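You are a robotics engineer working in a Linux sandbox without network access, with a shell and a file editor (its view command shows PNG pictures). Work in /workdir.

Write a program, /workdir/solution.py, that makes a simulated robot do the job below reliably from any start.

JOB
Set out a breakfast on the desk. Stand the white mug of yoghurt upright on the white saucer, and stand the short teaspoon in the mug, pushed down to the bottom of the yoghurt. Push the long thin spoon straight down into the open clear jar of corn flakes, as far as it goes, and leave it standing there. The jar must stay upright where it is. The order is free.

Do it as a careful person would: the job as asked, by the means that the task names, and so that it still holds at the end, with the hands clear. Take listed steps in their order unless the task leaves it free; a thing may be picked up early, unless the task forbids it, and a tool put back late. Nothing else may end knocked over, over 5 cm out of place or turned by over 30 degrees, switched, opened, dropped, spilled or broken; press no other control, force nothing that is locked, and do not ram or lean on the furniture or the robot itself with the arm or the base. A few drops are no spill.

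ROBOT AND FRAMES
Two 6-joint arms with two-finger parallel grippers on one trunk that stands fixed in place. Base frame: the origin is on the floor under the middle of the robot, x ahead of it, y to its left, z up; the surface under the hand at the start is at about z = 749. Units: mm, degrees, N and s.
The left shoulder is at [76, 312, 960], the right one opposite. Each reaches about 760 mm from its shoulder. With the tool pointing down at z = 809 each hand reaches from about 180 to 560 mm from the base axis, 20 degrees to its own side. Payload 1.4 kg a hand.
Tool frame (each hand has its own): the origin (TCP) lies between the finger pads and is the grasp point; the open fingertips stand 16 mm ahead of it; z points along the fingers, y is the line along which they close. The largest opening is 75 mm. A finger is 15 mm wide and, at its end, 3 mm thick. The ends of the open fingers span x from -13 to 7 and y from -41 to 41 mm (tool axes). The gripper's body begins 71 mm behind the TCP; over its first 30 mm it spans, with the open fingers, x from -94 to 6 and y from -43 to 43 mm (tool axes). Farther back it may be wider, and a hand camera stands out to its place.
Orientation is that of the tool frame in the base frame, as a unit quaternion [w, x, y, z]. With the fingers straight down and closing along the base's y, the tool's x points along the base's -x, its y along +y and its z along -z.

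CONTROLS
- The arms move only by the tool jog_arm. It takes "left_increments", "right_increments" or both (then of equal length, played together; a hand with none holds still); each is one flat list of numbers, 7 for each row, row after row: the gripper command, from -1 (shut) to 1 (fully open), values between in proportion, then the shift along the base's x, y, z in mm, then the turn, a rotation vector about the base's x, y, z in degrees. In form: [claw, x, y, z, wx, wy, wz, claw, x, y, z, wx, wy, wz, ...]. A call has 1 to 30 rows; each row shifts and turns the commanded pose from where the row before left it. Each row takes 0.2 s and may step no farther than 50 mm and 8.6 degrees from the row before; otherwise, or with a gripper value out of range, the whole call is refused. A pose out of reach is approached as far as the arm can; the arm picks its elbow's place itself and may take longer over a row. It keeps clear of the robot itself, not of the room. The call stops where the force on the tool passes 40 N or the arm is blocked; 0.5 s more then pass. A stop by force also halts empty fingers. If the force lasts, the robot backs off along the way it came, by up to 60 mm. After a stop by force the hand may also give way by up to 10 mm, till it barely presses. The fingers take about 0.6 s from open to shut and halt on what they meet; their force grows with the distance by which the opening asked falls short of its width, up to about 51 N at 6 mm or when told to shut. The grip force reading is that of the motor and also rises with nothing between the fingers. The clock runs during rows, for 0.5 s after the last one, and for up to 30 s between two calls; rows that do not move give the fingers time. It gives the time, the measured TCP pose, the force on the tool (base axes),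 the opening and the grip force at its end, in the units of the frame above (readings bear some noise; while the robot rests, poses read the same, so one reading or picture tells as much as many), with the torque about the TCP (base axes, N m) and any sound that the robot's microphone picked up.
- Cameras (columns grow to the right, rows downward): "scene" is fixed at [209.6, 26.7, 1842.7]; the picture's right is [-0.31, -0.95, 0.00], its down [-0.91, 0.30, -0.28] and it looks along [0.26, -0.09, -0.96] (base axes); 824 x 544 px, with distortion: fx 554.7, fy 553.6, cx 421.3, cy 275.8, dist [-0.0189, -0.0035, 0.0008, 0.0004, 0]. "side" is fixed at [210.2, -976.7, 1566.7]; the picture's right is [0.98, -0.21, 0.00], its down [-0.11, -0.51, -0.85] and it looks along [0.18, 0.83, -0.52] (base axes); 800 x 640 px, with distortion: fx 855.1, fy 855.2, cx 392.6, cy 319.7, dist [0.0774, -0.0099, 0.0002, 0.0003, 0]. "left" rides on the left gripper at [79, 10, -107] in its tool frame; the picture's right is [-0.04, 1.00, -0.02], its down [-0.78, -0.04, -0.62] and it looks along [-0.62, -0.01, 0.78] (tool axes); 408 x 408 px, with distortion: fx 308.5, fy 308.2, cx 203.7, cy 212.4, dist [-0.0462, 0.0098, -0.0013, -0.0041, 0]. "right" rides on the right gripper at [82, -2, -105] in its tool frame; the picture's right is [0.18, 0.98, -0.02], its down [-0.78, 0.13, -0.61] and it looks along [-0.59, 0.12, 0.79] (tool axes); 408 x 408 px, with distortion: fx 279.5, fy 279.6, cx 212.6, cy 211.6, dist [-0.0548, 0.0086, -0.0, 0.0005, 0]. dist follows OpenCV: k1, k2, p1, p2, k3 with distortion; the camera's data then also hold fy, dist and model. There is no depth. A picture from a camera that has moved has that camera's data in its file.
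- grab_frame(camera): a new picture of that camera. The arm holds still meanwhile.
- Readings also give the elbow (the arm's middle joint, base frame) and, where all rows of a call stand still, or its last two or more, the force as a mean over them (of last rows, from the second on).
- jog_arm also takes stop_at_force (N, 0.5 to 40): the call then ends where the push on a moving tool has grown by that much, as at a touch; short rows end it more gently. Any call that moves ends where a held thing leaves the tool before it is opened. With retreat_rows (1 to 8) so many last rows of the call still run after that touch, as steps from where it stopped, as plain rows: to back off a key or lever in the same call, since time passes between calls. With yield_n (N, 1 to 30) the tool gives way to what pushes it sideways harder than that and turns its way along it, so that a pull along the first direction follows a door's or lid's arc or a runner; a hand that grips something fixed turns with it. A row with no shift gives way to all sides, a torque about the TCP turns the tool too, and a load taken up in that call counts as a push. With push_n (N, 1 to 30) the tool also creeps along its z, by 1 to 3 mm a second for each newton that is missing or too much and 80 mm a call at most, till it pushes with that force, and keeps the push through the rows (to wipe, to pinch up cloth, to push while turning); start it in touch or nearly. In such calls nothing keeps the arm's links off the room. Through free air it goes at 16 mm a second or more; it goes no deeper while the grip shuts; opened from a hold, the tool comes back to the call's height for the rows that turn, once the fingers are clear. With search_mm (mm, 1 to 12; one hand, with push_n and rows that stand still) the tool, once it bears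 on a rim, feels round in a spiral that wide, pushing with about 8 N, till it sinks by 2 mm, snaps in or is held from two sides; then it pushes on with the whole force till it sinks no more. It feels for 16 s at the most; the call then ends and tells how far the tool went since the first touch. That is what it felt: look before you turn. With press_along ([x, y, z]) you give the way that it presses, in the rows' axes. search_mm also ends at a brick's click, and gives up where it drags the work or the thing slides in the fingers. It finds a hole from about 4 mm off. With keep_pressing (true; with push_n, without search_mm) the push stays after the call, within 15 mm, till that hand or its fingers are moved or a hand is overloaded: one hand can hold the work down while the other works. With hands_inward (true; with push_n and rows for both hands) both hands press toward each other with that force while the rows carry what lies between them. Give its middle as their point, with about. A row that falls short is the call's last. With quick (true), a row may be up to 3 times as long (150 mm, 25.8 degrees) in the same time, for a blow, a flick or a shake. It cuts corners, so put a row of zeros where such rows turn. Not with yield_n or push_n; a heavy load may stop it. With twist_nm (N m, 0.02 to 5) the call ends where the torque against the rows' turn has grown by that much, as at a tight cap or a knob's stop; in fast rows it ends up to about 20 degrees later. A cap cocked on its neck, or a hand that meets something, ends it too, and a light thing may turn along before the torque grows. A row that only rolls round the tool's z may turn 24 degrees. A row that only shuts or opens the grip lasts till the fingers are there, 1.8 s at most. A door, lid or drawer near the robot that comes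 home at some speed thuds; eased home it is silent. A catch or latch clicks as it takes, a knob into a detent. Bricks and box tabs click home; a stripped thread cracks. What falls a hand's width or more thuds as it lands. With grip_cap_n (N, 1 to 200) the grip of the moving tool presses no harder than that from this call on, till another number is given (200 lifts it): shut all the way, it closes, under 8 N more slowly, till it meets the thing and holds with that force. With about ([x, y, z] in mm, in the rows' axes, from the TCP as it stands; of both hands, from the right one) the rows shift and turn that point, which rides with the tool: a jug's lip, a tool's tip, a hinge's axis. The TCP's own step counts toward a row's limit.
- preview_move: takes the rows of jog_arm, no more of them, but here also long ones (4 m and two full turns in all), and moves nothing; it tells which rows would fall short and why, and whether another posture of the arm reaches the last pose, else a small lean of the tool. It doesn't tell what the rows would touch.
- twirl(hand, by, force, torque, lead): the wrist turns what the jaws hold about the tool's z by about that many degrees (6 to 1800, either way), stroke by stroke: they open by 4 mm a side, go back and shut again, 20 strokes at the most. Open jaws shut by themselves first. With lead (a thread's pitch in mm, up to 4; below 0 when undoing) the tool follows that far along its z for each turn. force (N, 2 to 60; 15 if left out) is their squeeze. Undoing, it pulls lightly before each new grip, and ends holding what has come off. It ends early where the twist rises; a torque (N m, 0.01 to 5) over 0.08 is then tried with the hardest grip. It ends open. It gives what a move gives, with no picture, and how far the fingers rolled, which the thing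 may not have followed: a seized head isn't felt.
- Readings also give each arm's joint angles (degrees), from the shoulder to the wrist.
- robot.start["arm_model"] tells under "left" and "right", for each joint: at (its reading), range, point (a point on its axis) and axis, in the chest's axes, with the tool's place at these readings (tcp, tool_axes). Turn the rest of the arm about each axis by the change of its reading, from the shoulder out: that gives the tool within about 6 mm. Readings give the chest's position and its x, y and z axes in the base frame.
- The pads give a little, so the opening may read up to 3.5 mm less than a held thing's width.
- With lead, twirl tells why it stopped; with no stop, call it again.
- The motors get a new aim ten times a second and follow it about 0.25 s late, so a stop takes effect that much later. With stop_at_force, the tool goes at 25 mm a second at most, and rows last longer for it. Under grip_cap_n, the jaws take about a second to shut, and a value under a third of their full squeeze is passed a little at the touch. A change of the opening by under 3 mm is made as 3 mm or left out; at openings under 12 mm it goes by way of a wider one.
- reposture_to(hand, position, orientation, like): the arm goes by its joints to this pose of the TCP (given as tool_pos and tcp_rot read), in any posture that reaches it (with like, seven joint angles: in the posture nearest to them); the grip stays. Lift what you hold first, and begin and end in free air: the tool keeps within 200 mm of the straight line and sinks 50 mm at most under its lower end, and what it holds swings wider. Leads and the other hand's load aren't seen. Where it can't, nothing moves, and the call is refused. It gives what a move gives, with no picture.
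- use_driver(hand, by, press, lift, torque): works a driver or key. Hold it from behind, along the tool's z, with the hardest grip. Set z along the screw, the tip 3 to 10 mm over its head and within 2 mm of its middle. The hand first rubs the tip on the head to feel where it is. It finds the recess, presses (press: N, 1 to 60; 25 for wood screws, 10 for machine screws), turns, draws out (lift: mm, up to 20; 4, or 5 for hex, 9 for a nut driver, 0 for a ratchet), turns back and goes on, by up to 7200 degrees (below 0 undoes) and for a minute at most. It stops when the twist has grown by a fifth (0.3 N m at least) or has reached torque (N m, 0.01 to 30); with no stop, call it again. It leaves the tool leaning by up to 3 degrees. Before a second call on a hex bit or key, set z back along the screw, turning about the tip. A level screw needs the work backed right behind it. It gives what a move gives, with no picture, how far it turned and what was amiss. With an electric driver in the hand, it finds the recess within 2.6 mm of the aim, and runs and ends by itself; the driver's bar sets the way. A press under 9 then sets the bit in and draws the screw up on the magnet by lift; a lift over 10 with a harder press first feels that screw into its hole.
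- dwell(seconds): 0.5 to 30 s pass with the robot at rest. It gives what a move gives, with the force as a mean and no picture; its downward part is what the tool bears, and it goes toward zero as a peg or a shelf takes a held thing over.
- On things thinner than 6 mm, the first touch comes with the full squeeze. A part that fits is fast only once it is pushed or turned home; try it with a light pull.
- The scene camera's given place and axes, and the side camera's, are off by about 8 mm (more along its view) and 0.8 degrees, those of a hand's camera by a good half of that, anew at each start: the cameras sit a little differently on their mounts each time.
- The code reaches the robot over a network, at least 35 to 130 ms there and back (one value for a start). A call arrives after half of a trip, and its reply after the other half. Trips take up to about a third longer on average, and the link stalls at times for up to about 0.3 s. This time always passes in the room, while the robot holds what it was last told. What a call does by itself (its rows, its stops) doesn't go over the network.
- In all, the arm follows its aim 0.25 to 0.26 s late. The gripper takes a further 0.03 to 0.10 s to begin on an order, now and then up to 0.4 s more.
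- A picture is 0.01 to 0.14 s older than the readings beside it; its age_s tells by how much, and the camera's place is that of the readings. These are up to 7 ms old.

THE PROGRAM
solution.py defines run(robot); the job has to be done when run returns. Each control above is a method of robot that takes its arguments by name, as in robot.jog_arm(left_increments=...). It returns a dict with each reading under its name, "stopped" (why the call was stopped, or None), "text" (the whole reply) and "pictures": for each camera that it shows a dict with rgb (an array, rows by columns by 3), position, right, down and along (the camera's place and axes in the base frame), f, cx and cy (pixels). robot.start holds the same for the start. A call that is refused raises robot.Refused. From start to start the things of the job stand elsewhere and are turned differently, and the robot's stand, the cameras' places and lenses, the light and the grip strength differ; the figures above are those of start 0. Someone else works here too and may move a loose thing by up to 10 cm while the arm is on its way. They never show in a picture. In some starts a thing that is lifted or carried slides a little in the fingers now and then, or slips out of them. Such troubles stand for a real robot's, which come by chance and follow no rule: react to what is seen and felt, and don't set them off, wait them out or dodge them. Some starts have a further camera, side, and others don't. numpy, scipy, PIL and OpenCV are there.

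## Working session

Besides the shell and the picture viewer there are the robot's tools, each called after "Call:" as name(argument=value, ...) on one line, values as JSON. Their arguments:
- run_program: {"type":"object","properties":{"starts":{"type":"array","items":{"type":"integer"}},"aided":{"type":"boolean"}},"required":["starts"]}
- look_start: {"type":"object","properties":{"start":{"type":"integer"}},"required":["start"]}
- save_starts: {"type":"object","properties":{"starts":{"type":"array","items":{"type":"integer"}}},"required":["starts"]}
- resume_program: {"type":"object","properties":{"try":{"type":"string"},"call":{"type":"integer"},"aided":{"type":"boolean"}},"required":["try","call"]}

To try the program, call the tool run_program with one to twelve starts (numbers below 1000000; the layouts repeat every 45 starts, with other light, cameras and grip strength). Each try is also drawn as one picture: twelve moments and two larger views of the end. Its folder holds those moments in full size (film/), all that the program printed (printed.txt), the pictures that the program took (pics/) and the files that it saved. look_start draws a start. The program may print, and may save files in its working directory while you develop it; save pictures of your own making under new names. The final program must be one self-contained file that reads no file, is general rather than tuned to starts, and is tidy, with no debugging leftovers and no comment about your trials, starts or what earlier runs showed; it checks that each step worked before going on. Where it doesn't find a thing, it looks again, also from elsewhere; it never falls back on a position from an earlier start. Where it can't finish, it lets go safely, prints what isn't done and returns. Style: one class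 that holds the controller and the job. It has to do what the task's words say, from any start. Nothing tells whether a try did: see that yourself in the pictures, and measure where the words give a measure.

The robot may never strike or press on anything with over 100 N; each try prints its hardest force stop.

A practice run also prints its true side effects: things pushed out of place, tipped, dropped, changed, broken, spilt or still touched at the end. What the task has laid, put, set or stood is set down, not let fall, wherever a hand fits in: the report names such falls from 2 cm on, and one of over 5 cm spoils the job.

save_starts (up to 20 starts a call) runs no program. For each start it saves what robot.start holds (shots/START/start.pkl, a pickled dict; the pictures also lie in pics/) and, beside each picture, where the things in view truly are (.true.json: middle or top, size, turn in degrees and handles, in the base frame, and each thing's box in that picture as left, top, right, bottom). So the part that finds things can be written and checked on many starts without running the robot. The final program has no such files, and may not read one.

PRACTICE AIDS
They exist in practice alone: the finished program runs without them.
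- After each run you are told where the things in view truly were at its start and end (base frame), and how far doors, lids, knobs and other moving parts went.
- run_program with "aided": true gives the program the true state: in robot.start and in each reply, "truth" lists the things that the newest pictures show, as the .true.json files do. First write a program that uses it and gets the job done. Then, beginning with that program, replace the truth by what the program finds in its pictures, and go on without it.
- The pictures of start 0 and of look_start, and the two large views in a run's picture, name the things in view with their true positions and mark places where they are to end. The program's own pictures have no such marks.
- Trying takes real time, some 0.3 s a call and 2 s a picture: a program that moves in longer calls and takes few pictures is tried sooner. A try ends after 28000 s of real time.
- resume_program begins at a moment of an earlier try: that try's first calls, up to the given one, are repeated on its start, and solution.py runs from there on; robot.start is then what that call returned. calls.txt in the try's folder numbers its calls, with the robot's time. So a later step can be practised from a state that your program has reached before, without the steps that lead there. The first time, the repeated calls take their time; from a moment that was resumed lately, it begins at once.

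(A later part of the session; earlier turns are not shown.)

View /workdir/dev/m1.png

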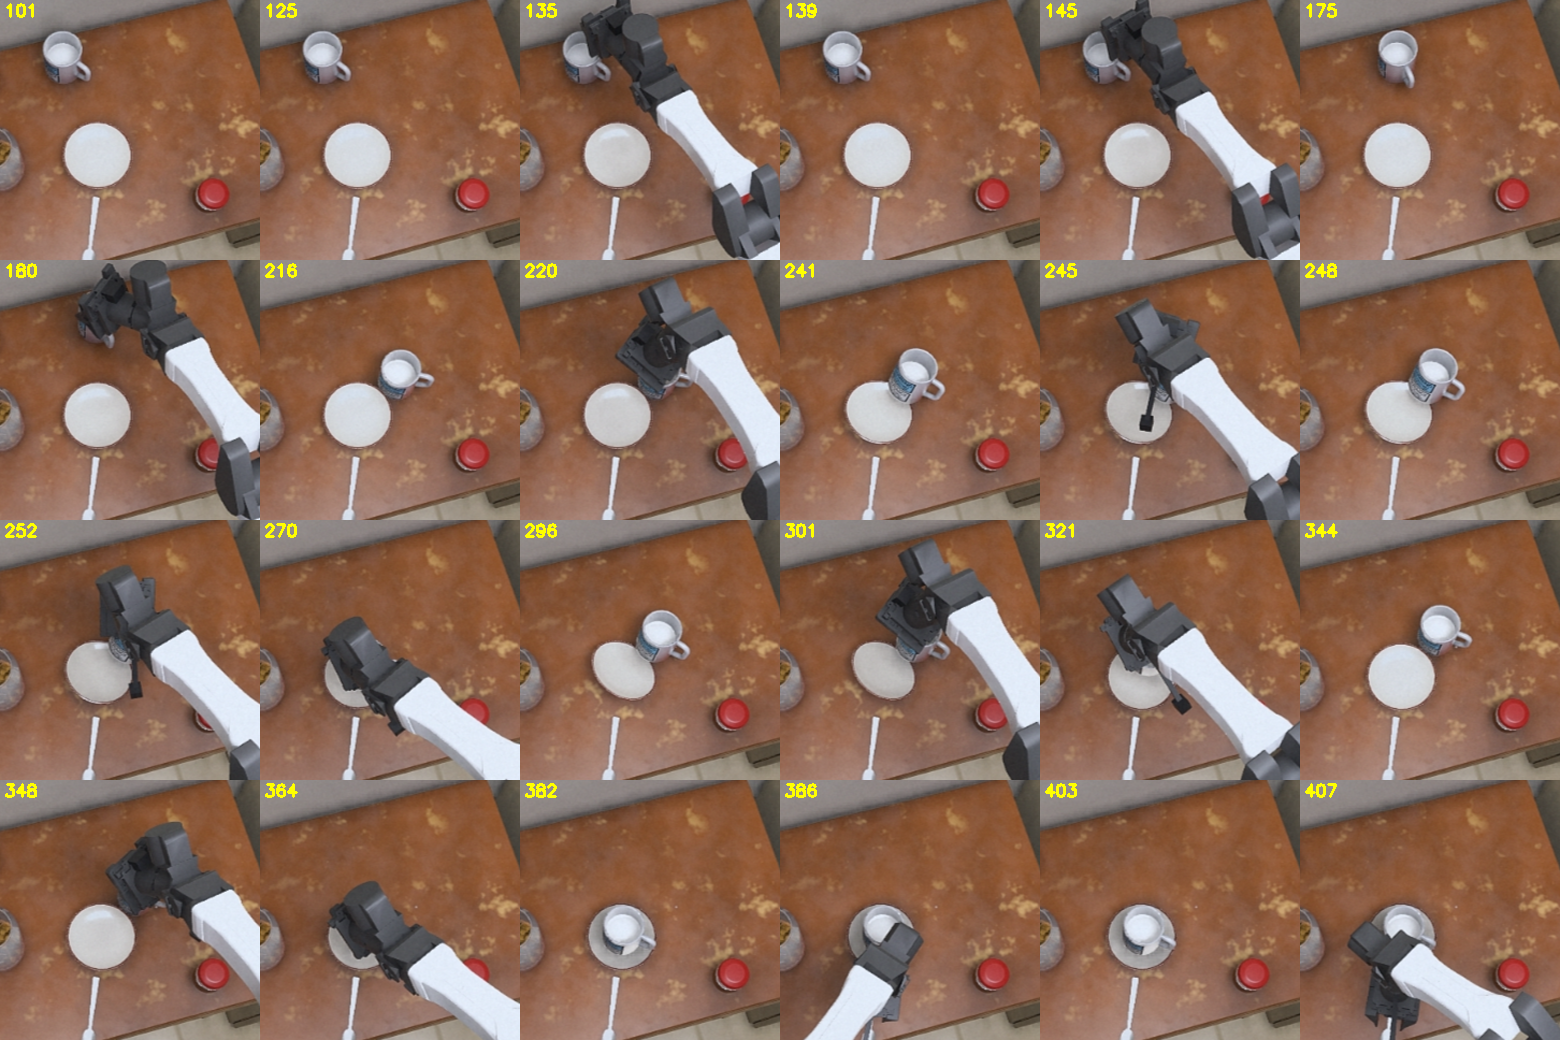

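View /workdir/dev/m2.png

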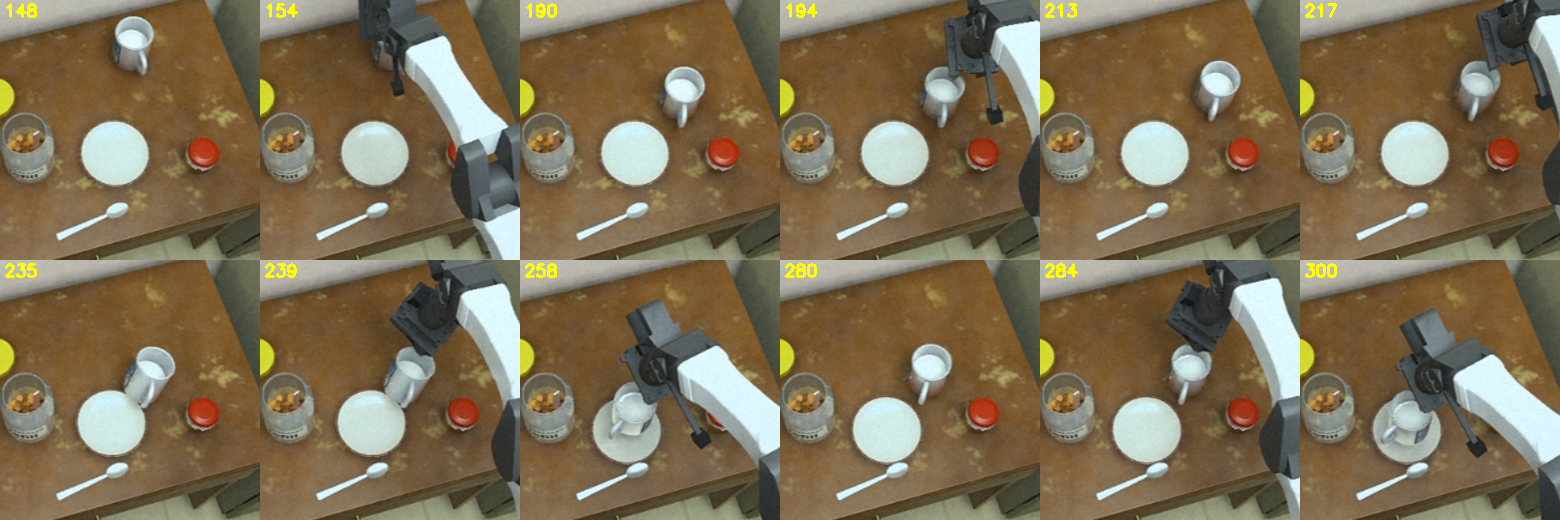

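```bash
cd /workdir; ls; ls src dev | head -120; diff -r src dev/src_v6; cmp solution.py dev/final_a.py && echo same; wc -l src/*.py
```

```text
dev
pics
runs
shots
solution.py
src
start0
dev:
brief.py
c1.py
c2.py
c3.py
c4.py
cal.pkl
cal_012_2.pkl
cal_012_42.pkl
cal_014_0.pkl
cal_014_1.pkl
cal_014_12.pkl
cal_014_20.pkl
cal_014_8.pkl
cal_014_9.pkl
cl.py
e.py
e1.py
e50.py
e51.py
e52.py
e53.py
ed.py
ends.py
exp1.py
exp2.py
exp3.py
expA.py
f1.py
f2.py
f3.pkl
f3.py
f4.py
f5.pkl
f5.py
f6.py
f7.py
f8.py
f9.py
fake.py
final.py
final_a.py
g1.py
g10.pkl
g10.py
g11.py
g12.py
g13.py
g14.py
g15.py
g16.py
g17.pkl
g17.py
g18.py
g19.py
g2.py
g20.py
g21.py
g22.py
g23.py
g3.py
g4.py
g5.py
g9.py
h1.py
h2.py
h3.py
h4.py
j1.py
j2.py
j3.py
judge.py
k1.py
k2.py
k3.py
k4.py
kin.py
lg.sh
lib.py
m1.png
m1.py
m2.png
meas.py
mkres.py
mont.py
reg0.pkl
reg0.py
s1.py
s2.py
s3.py
s4.py
s5.pkl
s5.py
s6.py
s7.py
s8.py
s9.py
show.py
src_v1
src_v2
src_v3
src_v4
src_v5
src_v6
sv
t1.py
t10.py
t11.py
t12.py
t2.py
t23.py
t3.py
t4.py
t5.py
t54.py
t6.py
t7.py
t8.py
t9.py
tail.py
diff -r src/30_plan.py dev/src_v6/30_plan.py
48,50d47
<     if name == "saucer":
<         rim = [ball(place[:3] + point, 12) for point in ring(60, SAUCER_HEIGHT - 12)[::2]]
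<         solids[name] = [drum(frame, SAUCER_RADIUS, FLOORS[name] + 2), *rim]
same
  150 src/00_head.py
   74 src/10_kin.py
  217 src/20_vis.py
  180 src/25_scene.py
  113 src/27_reg.py
  184 src/30_plan.py
  530 src/40_core.py
 1448 total
```

```bash
cd /workdir; cat src/00_head.py src/30_plan.py
```

```text
"""Set out a breakfast: mug on the saucer, teaspoon in the mug, long spoon in the jar.

The scene camera maps the desk. Each hand picture is registered to that map by the pattern of
the desk top, which tells where the hand truly is. Grasps and paths are searched against a
model of the arms and of what stands on the desk. Units: mm, degrees, N, s.
"""
from collections import Counter
from functools import partial
from itertools import product
from types import SimpleNamespace

import cv2
import numpy as np
from scipy.optimize import least_squares
from scipy.sparse.csgraph import dijkstra
from scipy.spatial.transform import Rotation

# The arms.
SIDE = {"left": 1, "right": -1}
SHOULDER_Z = 959.9
LINKS = ((20, 0, 0), (0, 0, 264), (-60, 0, 245), (0, 0, 74), (0, 0, 0))
JOINT_AXES = (2, 1, 1, 1, 0, 2)
WRIST_TO_TCP = np.array([44.0, 0.0, 166.3])
JOINT_MIN = np.array([-140.0, -60, 28, -85, -85, -115])
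JOINT_MAX = np.array([140.0, 115, 165, 86, 85, 115])
JOINT_SCALE = np.array([20.0, 20, 25, 35, 35, 45])
JOINT_SPARE = np.array([5.0, 4, 15, 3.5, 4, 4])
JOINT_GIVE = np.array([0.72, 0.72, 0.72, 5.7, 5.7, 5.7]) / 1000  # degrees per N mm
FOLDS = ((-30, 112, 62), (-42, 120, 62))
LOOKING_RANGE = ((-70, -10, 45, 10, -35, -75), (70, 60, 120, 80, 35, 75))
HAND_OUTLINE = ((-35, 0, -55, 75), (80, 0, -117, 35))
FULL_OPEN = 75.0
FINGER_CORNERS = np.array([[-13.0, 0, 16], [7, 0, 16]])

# The things, at their nominal sizes.
DESK_HALF = np.array([245.0, 448.0])
CUPBOARD = np.array([[105.0, 20, 485], [250, 385, 950]])  # corners, from the middle of the desk
MUG_RADIUS, MUG_HEIGHT, YOGHURT_LEVEL = 39.0, 94.0, 67.0
JAR_RADIUS, JAR_HEIGHT = 50.0, 150.0
SAUCER_RADIUS, SAUCER_HEIGHT = 72.0, 21.0
SPOON_LENGTH = {"long spoon": 216.0, "teaspoon": 151.0}
ROUND_THINGS = {"saucer": (SAUCER_RADIUS, SAUCER_HEIGHT), "mug": (MUG_RADIUS, MUG_HEIGHT),
                "lid": (44.0, 16.0), "timer": (32.0, 62.0),
                "jar": (JAR_RADIUS, JAR_HEIGHT), "fan": (104.0, 58.0)}
STANDING_SPOONS = {f"standing {name}": (35.0, size + 15) for name, size in SPOON_LENGTH.items()}
DRUMS = {**ROUND_THINGS, **STANDING_SPOONS}
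GOALS = {"long spoon": "jar", "mug": "saucer", "teaspoon": "mug"}
FLOORS = {"jar": 4.0, "saucer": 9.0, "mug": 7.0}
MUG_WEIGHT, TOUCH_FORCE, PLUNGE_FORCE, HARD_FORCE = 5.0, 3.0, 5.0, 14.0
WELL_PLAY = 10.0
FAN_HUB, FAN_RADIUS = 265.0, 138.0

# Handling: the opening on the way down, heights above the desk, and the room to keep.
OPENING = 44.0
HOVER, SKIM_HEIGHT, CARRY_HEIGHT = 40.0, 17.0, 40.0
LEAST_ROOM, TIGHT_ROOM, AMPLE_ROOM = 1.0, 10.0, 30.0
DETOUR_COST = 8.0
MOST_SETBACKS, MOST_ROUNDS = 15, 60

# Flakes and yoghurt barely hold a spoon up, so it stands where the rim catches it at once.
OFFSET_AND_LEAN = {"long spoon": (18.0, 3.5), "teaspoon": (14.0, 5.0)}

# How deep the fingers reach below the mug's rim, by the tool's lean from straight down.
RIM_DEPTHS = {0: 18, 20: 19, 40: 20, 50: 20, 57: 19, 63: 17, 69: 14, 75: 11}

# How far off the scene camera, the desk's height and each arm may be before they are calibrated.
DESK_HEIGHT = 749.0
SCENE_DOUBT = np.array([0.8, 0.8, 0.8, 8, 8, 14, 8])
ARM_DOUBT = np.array([0.7, 1, 0.3, 8, 5, 4, 1, 1, 1.2, 1.5, 2, 4, 0.6, 0.6, 0.6, 1.5, 1, 2])

# Channels of a picture, as weights on the logarithms of red, green and blue; ANY is any contrast.
PALE, WHITE, YELLOW, LIGHT, ANY = range(5)
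CHANNELS = np.array([[-1, 1, 0], [-0.5, 0, 1], [0, 1, -1], [0, 1, 0]], np.float32)

# How well a picture has to agree with a thing's template, from -1 to 1, to count as showing it.
LEAST_FIT = {"saucer": 0.42, "mug": 0.49, "lid": 0.52, "timer": 0.42, "jar": 0.55}

UP = np.array([0.0, 0.0, 1.0])


def pose(rotation=(0, 0, 0), shift=(0, 0, 0)):
    """A 4 x 4 pose from a rotation vector and a shift."""
    out = np.eye(4)
    out[:3, :3] = cv2.Rodrigues(np.radians(np.array(rotation, float)))[0]
    out[:3, 3] = shift
    return out


def hinge(axis, angles, shift=(0, 0, 0)):
    """Poses turned about the x, y or z axis (0, 1, 2), one for each angle."""
    angles = np.radians(angles)
    out = np.tile(np.eye(4), np.shape(angles) + (1, 1))
    i, j = (axis + 1) % 3, (axis + 2) % 3
    out[..., i, i] = out[..., j, j] = np.cos(angles)
    out[..., j, i] = np.sin(angles)
    out[..., i, j] = -np.sin(angles)
    out[..., :3, 3] = shift
    return out


def standing(places):
    """The poses of upright things from their places (x, y, z, yaw)."""
    places = np.asarray(places, float)
    return hinge(2, places[..., 3], places[..., :3])


def shifted(frame, shift):
    return pose(shift=shift) @ frame


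def inverse(frame):
    return np.linalg.inv(frame)


def carry(frames, points):
    """Points given in one or many frames, expressed in the frames' parent."""
    points = np.atleast_2d(points)
    return points @ np.swapaxes(frames[..., :3, :3], -1, -2) + frames[..., None, :3, 3]


def turn_between(start, end):
    return np.degrees(Rotation.from_matrix(end[:3, :3] @ start[:3, :3].T).as_rotvec())


def length(vectors):
    return np.linalg.norm(vectors, axis=-1)


def bearing(vectors):
    vectors = np.asarray(vectors)
    return np.degrees(np.arctan2(vectors[..., 1], vectors[..., 0]))


def wrapped(angles):
    return (angles + 180) % 360 - 180


def ring(radius, height, first=-180, last=170, count=36):
    angles = np.radians(np.linspace(first, last, count))
    return np.c_[radius * np.cos(angles), radius * np.sin(angles), np.full(count, height)]


def lattice(*axes):
    return np.stack(np.meshgrid(*axes, indexing="ij"), -1).reshape(-1, len(axes)).astype(float)


def chain(start, end, count):
    return np.linspace(start, end, count)



def box(frame, low, high):
    low, high = np.array(low, float), np.array(high, float)
    return inverse(frame @ pose(shift=(low + high) / 2)), (high - low) / 2


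def drum(frame, radius, height):
    return inverse(frame @ pose(shift=height / 2 * UP)), np.array([radius, height / 2])


def ball(centre, radius):
    return pose(shift=-centre), np.array([radius])


def distance(solids, points):
    """How far points are from the nearest of some boxes, drums and balls; negative inside."""
    flat = np.float32(points.reshape(-1, 3).T)
    nearest = np.full(flat.shape[1], 999, np.float32)
    for into, half in solids:
        local = np.float32(into[:3, :3]) @ flat + np.float32(into[:3, 3:])
        round_axes = 4 - len(half)
        extent = np.vstack([np.sqrt((local[:round_axes] ** 2).sum(0)), abs(local[round_axes:])])
        beyond = extent - np.float32(half)[:, None]
        gap = np.sqrt((np.maximum(beyond, 0) ** 2).sum(0)) + np.minimum(beyond.max(0), 0)
        nearest = np.minimum(nearest, gap)
    return nearest.reshape(points.shape[:-1])


def room_solids(desk):
    """The desk, the wall and its cupboard, the filing cabinet and the robot's stand."""
    frame, (deep, wide) = standing(desk), DESK_HALF
    return {"desk": [box(frame, (-deep, -wide, -500), (deep, wide, 0))],
            "room": [box(frame, (deep + 5, -2000, -500), (2000, 2000, 2000)),
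                     box(frame, CUPBOARD[0] - (30, 0, 0), CUPBOARD[1]),
                     box(frame, (-deep - 70, -2000, -500), (deep, -wide - 10, 270)),
                     box(np.eye(4), (-300, -430, 0), (165, 430, 860)),
                     drum(pose(shift=(-100, 0, 0)), 60, 2000)]}


def thing_solids(name, place):
    frame = standing(place)
    if name in SPOON_LENGTH:
        half = SPOON_LENGTH[name] / 2
        return {name: [box(frame, (-half, -8, -9), (half, 8, 3))]}
    solids = {name: [drum(frame, *DRUMS[name])]}
    if name == "fan":
        solids[name] += [drum(frame, 60, FAN_HUB), ball(place[:3] + FAN_HUB * UP, FAN_RADIUS)]
    if name == "saucer":
        rim = [ball(place[:3] + point, 12) for point in ring(60, SAUCER_HEIGHT - 12)[::2]]
        solids[name] = [drum(frame, SAUCER_RADIUS, FLOORS[name] + 2), *rim]
    if name == "mug":
        solids["mug handle"] = [box(frame, (MUG_RADIUS, -6, 15), (72, 6, 80))]
    return solids


def thing_balls(name):
    """Balls that fill a thing that is carried, in its own frame."""
    if name in SPOON_LENGTH:
        half = SPOON_LENGTH[name] / 2
        return chain((6 - half, 0, 2, 7), (half - 12, 0, 2, 16), 9)
    body = [np.c_[ring(23, z, -180, 135, 8), np.full(8, 18)] for z in (15, 47, 79)]
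    return np.vstack(body + [chain((55, 0, 32, 17), (55, 0, 64, 17), 2)])


def clearance(arm, joints, tips, solids, touching=()):
    """The room that an arm has in each posture; its tips may touch the solids named."""
    room = 5 * joint_room(joints) + 5
    possible = room > -60
    links, body, tips = arm_balls(arm, joints[possible], tips)
    outer, inner = np.concatenate([body[:, 9:], tips[:, ::3]], 1)[:, :, None], links[:, None, :15]
    from_itself = length(outer[..., :3] - inner[..., :3]) - outer[..., 3] - inner[..., 3]
    gaps = [room[possible], from_itself.min((1, 2)) + 18]
    bare = np.concatenate([links[:, 2:], body], 1)
    whole = np.concatenate([bare, tips], 1)
    for name, parts in solids.items():
        balls = bare if name in touching else whole
        gap = (distance(parts, balls[..., :3]) - balls[..., 3]).min(1)
        gaps.append(gap + 10 * (name in touching))
    room[possible] = np.min(gaps, 0)
    return room


def spoon_grasps(name):
    """Pinches of a lying spoon's handle. A skewed pinch turns the spoon into line as it shuts,
    unless a slanting edge of a finger rides over the handle."""
    half = SPOON_LENGTH[name] / 2
    for lean, flip, along, skew in product(
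            (-41, -33, -24, -12, 0, 10, 20, 28, 35, 42), (0, 180),
            np.arange(14, 2 * half - 50, 16), (-40, -28, -16, 0, 16, 28, 40)):
        tool = hinge(1, -lean) @ hinge(0, 180) @ hinge(2, flip)
        corners = carry(tool, FINGER_CORNERS)
        lowest = (corners @ [0.01, 0, 1]).argmin()
        if lowest == 0 and abs(lean) > 36:
            continue
        hold = shifted(tool, (along - half, 0, 0) - corners[lowest])
        middle = carry(hold, FINGER_CORNERS).mean(0)
        cost = 0.15 * abs(lean - 10) + abs(skew) * ((1.0, 0.4)[lowest] if lean else 0.25)
        yield (hinge(2, skew, middle) @ shifted(hold, -middle), hold, cost + 2 * (along < 20),
               999 * bool(skew))


def mug_grasps():
    """Pinches of the mug's wall at the rim; a flat hand reaches far, but the mug sags in it."""
    for (lean, depth), side, turn in product(RIM_DEPTHS.items(), (-1, 1), range(0, 360, 10)):
        tool = hinge(1, 180 - lean)
        front, lowest = carry(tool, FINGER_CORNERS)
        slope = np.tan(np.radians(lean))
        ahead, behind = min(front[0] - lowest[0], depth / max(slope, 0.1)), depth * slope
        corner = [(behind - ahead) / 2, side * (MUG_RADIUS - 5), MUG_HEIGHT - depth]
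        tool = hinge(2, turn) @ shifted(tool, corner - lowest)
        yield tool, tool, (lean / 20) ** 2, 18 * (lean > 45)


def grasps(name):
    """Tool poses in a thing's frame before and after the fingers shut, the cost of each grasp,
    and what it costs more to bring the thing all the way to its goal with it."""
    return map(np.array, zip(*(mug_grasps() if name == "mug" else spoon_grasps(name))))


def worth(rooms, costs):
    values = rooms - costs - 2 * np.maximum(TIGHT_ROOM - rooms, 0)
    return np.where(rooms > LEAST_ROOM, values, -999.0)


def alike(holds, hold):
    return abs(holds - hold)[:, :3, :3].max((1, 2)) < 0.3


def best_few(holds, values):
    """The indices of some good grasps that are unlike each other."""
    for _ in range(7):
        best = values.argmax()
        if values[best] > -90:
            yield best
        values = np.where(alike(holds, holds[best]), -999, values)


def polyline(corners, scale):
    """Points along straight legs, about a tenth of the scale apart."""
    legs = [chain(a, b, int(10 * abs((b - a) / scale).max()) + 2)[1:]
            for a, b in zip(corners, corners[1:])]
    return np.vstack([corners[0], *legs])


def way_out(point, clearance, scale, margin):
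    """Short steps from a tight spot toward more room."""
    random, steps = np.random.default_rng(0), [point]
    while len(steps) < 25 and clearance(steps[-1][None])[0] < margin:
        ways = random.normal(size=(80, len(point)))
        tries = np.vstack([steps[-1], steps[-1] + 0.07 * scale * ways / length(ways)[:, None]])
        steps.append(tries[clearance(tries).argmax()])
    return steps


def route(start, goal, clearance, scale, margin):
    """A path that keeps a margin except near its ends, or None: two random trees, grown to meet."""
    def reach(first, last):
        leg = polyline([first, last], scale)
        clear = np.cumprod(clearance(leg) >= margin).sum()
        return last if clear == len(leg) else leg[int(0.7 * clear)]

    out, back = (way_out(end, clearance, scale, margin + 2) for end in (start, goal))
    if clearance(np.array([out[-1], back[-1]])).min() < margin:
        return None
    random, trees, target = np.random.default_rng(1), ([out[-1:]], [back[-1:]]), back[-1]
    for turn in range(500):
        for tree in trees[::(-1) ** turn]:
            path = tree[length((np.array([path[-1] for path in tree]) - target) / scale).argmin()]
            target = reach(path[-1], target)
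            tree.append(path + [target])
        if trees[0][-1][-1] is trees[1][-1][-1]:
            break
        target = start + random.uniform() * (goal - start)
        target = target + scale * min(0.4 + turn / 40, 1.8) * random.normal(size=len(start))
    else:
        return None
    path = polyline(trees[0][-1] + trees[1][-1][::-1], scale)
    for _ in range(40 * bool(turn)):
        first, last = np.sort(random.integers(len(path), size=2))
        leg = polyline(path[[first, last]], scale)
        if clearance(leg).min() >= margin:
            path = np.vstack([path[:first], leg, path[last + 1:]])
    return np.vstack([out, path, back[::-1]])
```

```bash
cd /workdir; sed -n 1,290p src/40_core.py
```

```text
class Breakfast:
    """The controller and the job. A step that goes wrong raises RuntimeError and is begun anew."""

    def __init__(self, robot):
        self.robot, self.reply = robot, robot.start
        self.aim = {hand: self.joints(hand) for hand in SIDE}
        self.opening = dict.fromkeys(SIDE, FULL_OPEN)
        self.arm = {hand: arm_model(hand, 0 * ARM_DOUBT) for hand in SIDE}
        pictures = self.reply["pictures"]
        self.mount = {hand: inverse(self.tool(hand)) @ make_view(pictures[hand]).camera
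                      for hand in SIDE}
        self.scene = make_view(pictures["scene"])
        self.height, self.desk, self.things = DESK_HEIGHT, None, {}
        self.sightings, self.calibrated, self.parked, self.done = [], set(), set(), set()
        self.setbacks, self.doubted, self.failed, self.held = Counter(), {}, [], None
        self.first_views = [self.view(camera, pictures[camera])
                            for camera in ("scene", "side", *SIDE) if camera in pictures]

    # Where the arms are.

    def joints(self, hand):
        joints = np.delete(np.array(self.reply[hand + "_joint angles"], float), 2)
        joints[4] -= 90
        joints[[0, 4, 5]] *= -SIDE[hand]
        return joints

    def tool(self, hand):
        return tool_pose(self.arm[hand], self.joints(hand))

    def width(self, hand):
        return self.reply[hand + "_width"]

    def above(self, hand, tool):
        return self.tool(hand)[2, 3] - tool[2, 3]

    def tips(self, hand):
        """Balls that fill the fingers and what they hold, in the tool frame."""
        tips = finger_balls(max(self.opening[hand], self.width(hand)))
        if self.held and self.held.hand == hand:
            load = thing_balls(self.held.name)
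            tips = np.vstack([tips, np.c_[carry(inverse(self.held.hold), load[:, :3]), load[:, 3]]])
        return tips

    # Seeing.

    def view(self, camera, picture=None):
        """A picture, placed as well as is known, with the robot's own parts masked."""
        view = make_view(picture or self.robot.grab_frame(camera=camera)["pictures"][camera])
        if camera in SIDE:
            view.camera = self.tool(camera) @ self.mount[camera]
        elif camera == "scene":
            view.camera = self.scene.camera
        for hand in SIDE:
            links, body, tips = arm_balls(self.arm[hand], self.joints(hand), self.tips(hand))
            if camera not in SIDE:
                cover_balls(view, view.hidden, np.vstack([links, body, tips]),
                            4 if hand in self.calibrated else 14)
            elif camera == hand:
                cover_balls(view, view.hidden, np.vstack([body[:9], tips]), 4)
        return view

    def survey(self, views):
        """Map the desk and what is on it; further views help where the scene view fails."""
        self.desk = find_desk([views[0], *self.first_views[1:]], self.height)
        self.scene = without(views[0], {"cupboard": self.desk})
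        found = {name: self.things.pop(name) for name in STANDING_SPOONS if name in self.things}
        found["fan"] = find_fan([self.scene, *self.first_views[1:]], self.desk)
        spoons = sorted(SPOON_LENGTH, key=lambda spoon: spoon in self.done)
        for view, name in product([self.scene, *views[1:]], [*ROUND_THINGS, *spoons, spoons[0]]):
            if name not in found and (view is self.scene or name not in self.done & set(spoons)):
                place = find_thing(view, name, self.desk, found)
                if place is not None:
                    found[name] = place
                    found.pop(f"standing {name}", None)
        wanted = set(GOALS) | {GOALS[name] for name in set(GOALS) - self.done}
        obstacles = {name: place for name, place in self.things.items() if name not in wanted}
        self.things = {**obstacles, **found}

    def calibrate(self, hand):
        """Show the desk to a hand's camera from several sides, and fit the arm to the pictures."""
        shots = []
        for posture in self.viewpoints(hand, 6):
            self.travel(hand, posture)
            self.jog(hand, self.aim[hand])
            shots.append((self.joints(hand), self.view(hand)))
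        shift = max((find_fingers(view, self.mount[hand], self.width(hand)) for _, view in shots),
                    key=lambda found: found[1])[0]
        self.mount[hand] = shifted(self.mount[hand], -shift)
        for joints, view in shots:
            spots = shared_spots(view, self.scene, self.desk)
            if spots:
                self.sightings.append((hand, joints, view, *spots))
        self.scene.camera, self.height, self.arm = adjust(self.scene, self.mount, self.sightings)
        if sum(sighting[0] == hand for sighting in self.sightings) >= 4:
            self.calibrated.add(hand)
        for joints, view in shots:
            view.camera = tool_pose(self.arm[hand], joints) @ self.mount[hand]
        return [view for _, view in shots]

    def viewpoints(self, hand, count):
        """Roomy postures, unlike each other, from which the hand's camera looks at the desk."""
        random = np.random.default_rng(len(self.sightings))
        postures = random.uniform(*LOOKING_RANGE, (9000, 6))
        cameras = tool_pose(self.arm[hand], postures) @ self.mount[hand]
        rays, heights = cameras[:, :3, :3] @ [0, -0.35, 1], cameras[:, 2, 3] - self.height
        spots = cameras[:, :3, 3] - rays * (heights / rays[:, 2])[:, None]
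        on_desk = distance(room_solids(self.desk)["desk"], spots - 100 * UP) < -70
        in_scene = values_at(self.scene, np.float32(self.scene.hidden), spots) == 0
        postures = postures[on_desk & in_scene & (rays[:, 2] < -0.68) & (abs(heights - 220) < 80)]
        rooms = self.room(hand)(postures)
        postures = postures[rooms > (55 if (rooms > 55).sum() > 3 * count else 30)]
        if not len(postures):
            raise RuntimeError(f"the {hand} hand has no room to look at the desk")
        chosen = [self.joints(hand)]
        while len(chosen) <= min(count, len(postures)):
            novelty = length((postures[:, None] - chosen) / JOINT_SCALE).min(1)
            chosen.append(postures[novelty.argmax()])
        return sorted(chosen[1:], key=lambda posture: posture[5])

    def doubt(self, name):
        """Break off for a new look, unless such a look has just found the thing at this place."""
        doubted, self.doubted[name] = self.doubted.get(name, np.inf), self.things[name][:2]
        if length(self.things[name][:2] - doubted) > 5:
            raise RuntimeError(f"the {name} is no longer where it was")

    def confirm(self, names):
        """Check by the scene camera that these things have stayed where they were."""
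        views = self.scene, self.view("scene")
        for name in names:
            before, now = (outline_votes(view, name, self.things[name]) for view in views)
            telling = (before > 0.6) & np.isfinite(now)
            self.note("confirm", name, telling.sum(), now[telling].mean() if telling.any() else 0)
            if telling.sum() >= 6 and now[telling].mean() < 0.5:
                self.doubt(name)

    def close_look(self, hand, name):
        """Check a thing by the camera of the hand above it, and place a spoon more exactly."""
        view, place = self.view(hand), self.things[name]
        found = refine(view, "mug from aside" if name == "mug" else name, place)
        self.note("close look", name, found.place - place, found.fit, found.seen)
        if found.fit < (0.33 if name == "mug" else 0.5) or length((found.place - place)[:2]) > 14:
            self.doubt(name)
        elif name in SPOON_LENGTH:
            self.things[name] = found.place

    def sight(self, hand, posture, points):
        """The share of some points that the scene camera would see past an arm."""
        mask = np.zeros(self.scene.hidden.shape, np.float32)
        balls = np.vstack(arm_balls(self.arm[hand], posture, self.tips(hand)))
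        cover_balls(self.scene, mask, balls, 8 if self.held else 25)
        return 1 - np.nan_to_num(values_at(self.scene, mask, points)).mean()

    # Planning.

    def solids(self, hand):
        """All that an arm has to keep clear of, by name."""
        solids = room_solids(self.desk)
        for name, place in self.things.items():
            solids.update(thing_solids(name, place))
        other, = set(SIDE) - {hand}
        links, _, outline = arm_balls(self.arm[other], self.joints(other), HAND_OUTLINE)
        solids["arm"] = [ball(row[:3], row[3]) for row in np.vstack([links, outline])]
        return solids

    def room(self, hand, touching=()):
        """The arm's clearance, as it is equipped now, as a function of its postures."""
        return partial(clearance, self.arm[hand], tips=self.tips(hand), solids=self.solids(hand),
                       touching=touching)

    def rate(self, hand, name, tools, rise, moved=True):
        """The room for coming straight down to each tool pose, to take a thing or to leave it."""
        solids = {key: parts for key, parts in self.solids(hand).items()
                  if not (moved and key.startswith(name))}
        flat = tools.reshape(-1, 4, 4)
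        rooms, left = np.full(len(flat), -99.0), np.arange(len(flat))
        rise = max(rise, HOVER)
        for height in (0, rise):
            joints = joints_for(self.arm[hand], shifted(flat[left], height * UP))
            left = left[joint_room(joints) > 0]
        rooms[left] = AMPLE_ROOM
        for height in np.linspace(0, rise, int(rise / 50) + 2):
            joints = joints_for(self.arm[hand], shifted(flat[left], height * UP))
            room = clearance(self.arm[hand], joints, finger_balls(OPENING), solids, ("desk", name))
            rooms[left] = np.minimum(rooms[left], room)
            left = left[room > 0]
        return rooms.reshape(tools.shape[:-2])

    def goal(self, name):
        """The poses in which a thing may end, and the height from which it comes down into them."""
        host = GOALS[name]
        frames = hinge(2, np.arange(0, 360, 10), self.things[host][:3] + FLOORS[host] * UP)
        if name == "mug":
            return frames, CARRY_HEIGHT - FLOORS[host]
        offset, lean = OFFSET_AND_LEAN[name]
        return (frames @ hinge(1, lean, (offset, 0, 0)) @ hinge(1, 90, SPOON_LENGTH[name] / 2 * UP),
                ROUND_THINGS[host][1] - FLOORS[host] + 25)

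    def elbow_room(self, name, frames):
        """How far a thing would be from the other things in each of these poses."""
        parts = [part for other, place in self.things.items() if other != name
                 for parts in thing_solids(other, place).values() for part in parts]
        balls = thing_balls(name)
        return (distance(parts, carry(frames, balls[:, :3])) - balls[:, 3]).min(-1)

    def free_poses(self, name):
        """Poses on the desk in which a thing would be free and in sight of the scene camera."""
        spots, yaws = desk_spots(self.desk, 35, 45), np.arange(0, 360, 15)
        frames = hinge(2, np.tile(yaws, len(spots)), np.repeat(spots, len(yaws), 0))
        frames = frames[self.elbow_room(name, frames) > 20]
        points = carry(frames, thing_balls(name)[:, :3] * [1, 1, 0])
        on_desk = distance(room_solids(self.desk)["desk"], points - 100 * UP) < -35
        view = without(self.scene, {k: place for k, place in self.things.items() if k != name})
        in_sight = sample(np.float32(view.hidden), project(view, points)) == 0
        return frames[(on_desk & in_sight).all(1)]

    def options(self, hand, name):
        """Every grasp of a thing, with the room that a hand has to take it and to finish."""
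        takes, holds, costs, risks = grasps(name)
        origin, (frames, rise) = standing(self.things[name]), self.goal(name)
        taking = self.rate(hand, name, origin @ takes, HOVER, moved=False)
        turned = self.elbow_room(name, origin @ takes @ inverse(holds))
        taking[turned < min(self.elbow_room(name, origin), 0) - 6] = -99
        unique, index = np.unique(holds, axis=0, return_inverse=True)
        ending = self.rate(hand, name, frames[:, None] @ unique, rise).max(0)[index.ravel()]
        costs += 3 * (hand not in self.calibrated)
        costs += 1.5 * sum(alike(takes, one.take) for one in self.failed if one.hand == hand) ** 2
        return SimpleNamespace(hand=hand, takes=takes, holds=holds, taking=taking, ending=ending,
                               costs=costs, final_costs=costs + risks)

    def plans(self, name):
        """Ways to bring a thing to its goal or, if those are tight, to a better place first."""
        def plan(option, k, value, frames, rise):
            return SimpleNamespace(name=name, hand=option.hand, take=option.takes[k], worth=value,
                                   hold=option.holds[k], origin=standing(self.things[name]),
                                   frames=frames, rise=rise, final=len(frames) > 1)

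        options, plans = [self.options(hand, name) for hand in SIDE], []
        for option in options:
            values = worth(np.minimum(option.taking, option.ending), option.final_costs)
            plans.append(plan(option, values.argmax(), values.max(), *self.goal(name)))
        stops = self.free_poses(name)
        if max(one.worth for one in plans) > AMPLE_ROOM - 2 * DETOUR_COST or not len(stops):
            return plans

        def stop_values(option, rooms, costs):
            for k in best_few(option.holds, worth(rooms, costs)):
                room = self.rate(option.hand, name, stops @ option.holds[k], HOVER)
                yield k, worth(np.minimum(room, rooms[k]), costs[k]) + 0.05 * room

        onward = np.full(len(stops), -999.0)
        for option in options:
            for _, values in stop_values(option, option.ending, option.final_costs):
                onward = np.maximum(onward, values)
        way = sum(length(stops[:, :3, 3] - self.things[end][:3]) for end in (name, GOALS[name]))
        rise = SKIM_HEIGHT if name == "mug" else HOVER
        if name == "mug":
            passing = np.tile(standing(self.things[name]), (8, len(stops), 1, 1))
            passing[..., :3, 3] = chain(stops[:, :3, 3], self.things[name][:3], 9)[:8]
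            way += 300 * (self.elbow_room(name, passing).min(0) < 5)
        for option in options:
            for k, values in stop_values(option, option.taking, option.costs):
                best = (values + onward - 0.02 * way).argmax()
                value = min(values[best], onward[best]) - DETOUR_COST
                plans.append(plan(option, k, value, stops[[best]], rise))
        return plans

    # Moving.

    def jog(self, hand, aims, pace=1.0, rest=0):
        """Play a path of joint aims, easing in and out."""
        self.parked.discard(hand)
        nominal = arm_model(hand, 0 * ARM_DOUBT)
        aims = polyline(np.vstack([self.aim[hand], aims]), JOINT_SCALE)
        aims = np.clip(aims, JOINT_MIN - JOINT_SPARE, JOINT_MAX + JOINT_SPARE)
        way = length(np.diff(tool_pose(nominal, aims)[:, :3, 3], axis=0)) / 28
        effort = np.r_[0, np.cumsum(np.maximum(way, length(np.diff(aims, axis=0)) / 5))]
        for count in range(int(effort[-1] / pace) + 2, 999):
            speed = np.minimum(np.minimum(np.arange(count), np.arange(count)[::-1]) + 1, 3)
            marks = effort[-1] * np.r_[0, np.cumsum(speed)] / speed.sum()
            tools = tool_pose(nominal, np.transpose([np.interp(marks, effort, a) for a in aims.T]))
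            turns = [turn_between(a, b) for a, b in zip(tools, tools[1:])]
            rows = np.c_[np.diff(tools[:, :3, 3], axis=0), turns]
            if length(turns).max() < 8 and length(rows[:, :3]).max() < 40:
                break
        rows = np.vstack([rows, np.zeros((rest, 6))])
        rows = np.c_[np.full(len(rows), 2 * self.opening[hand] / FULL_OPEN - 1), rows]
        self.aim[hand] = aims[-1]
        for first in range(0, len(rows), 30):
            some = rows[first:first + 30].ravel().tolist()
```

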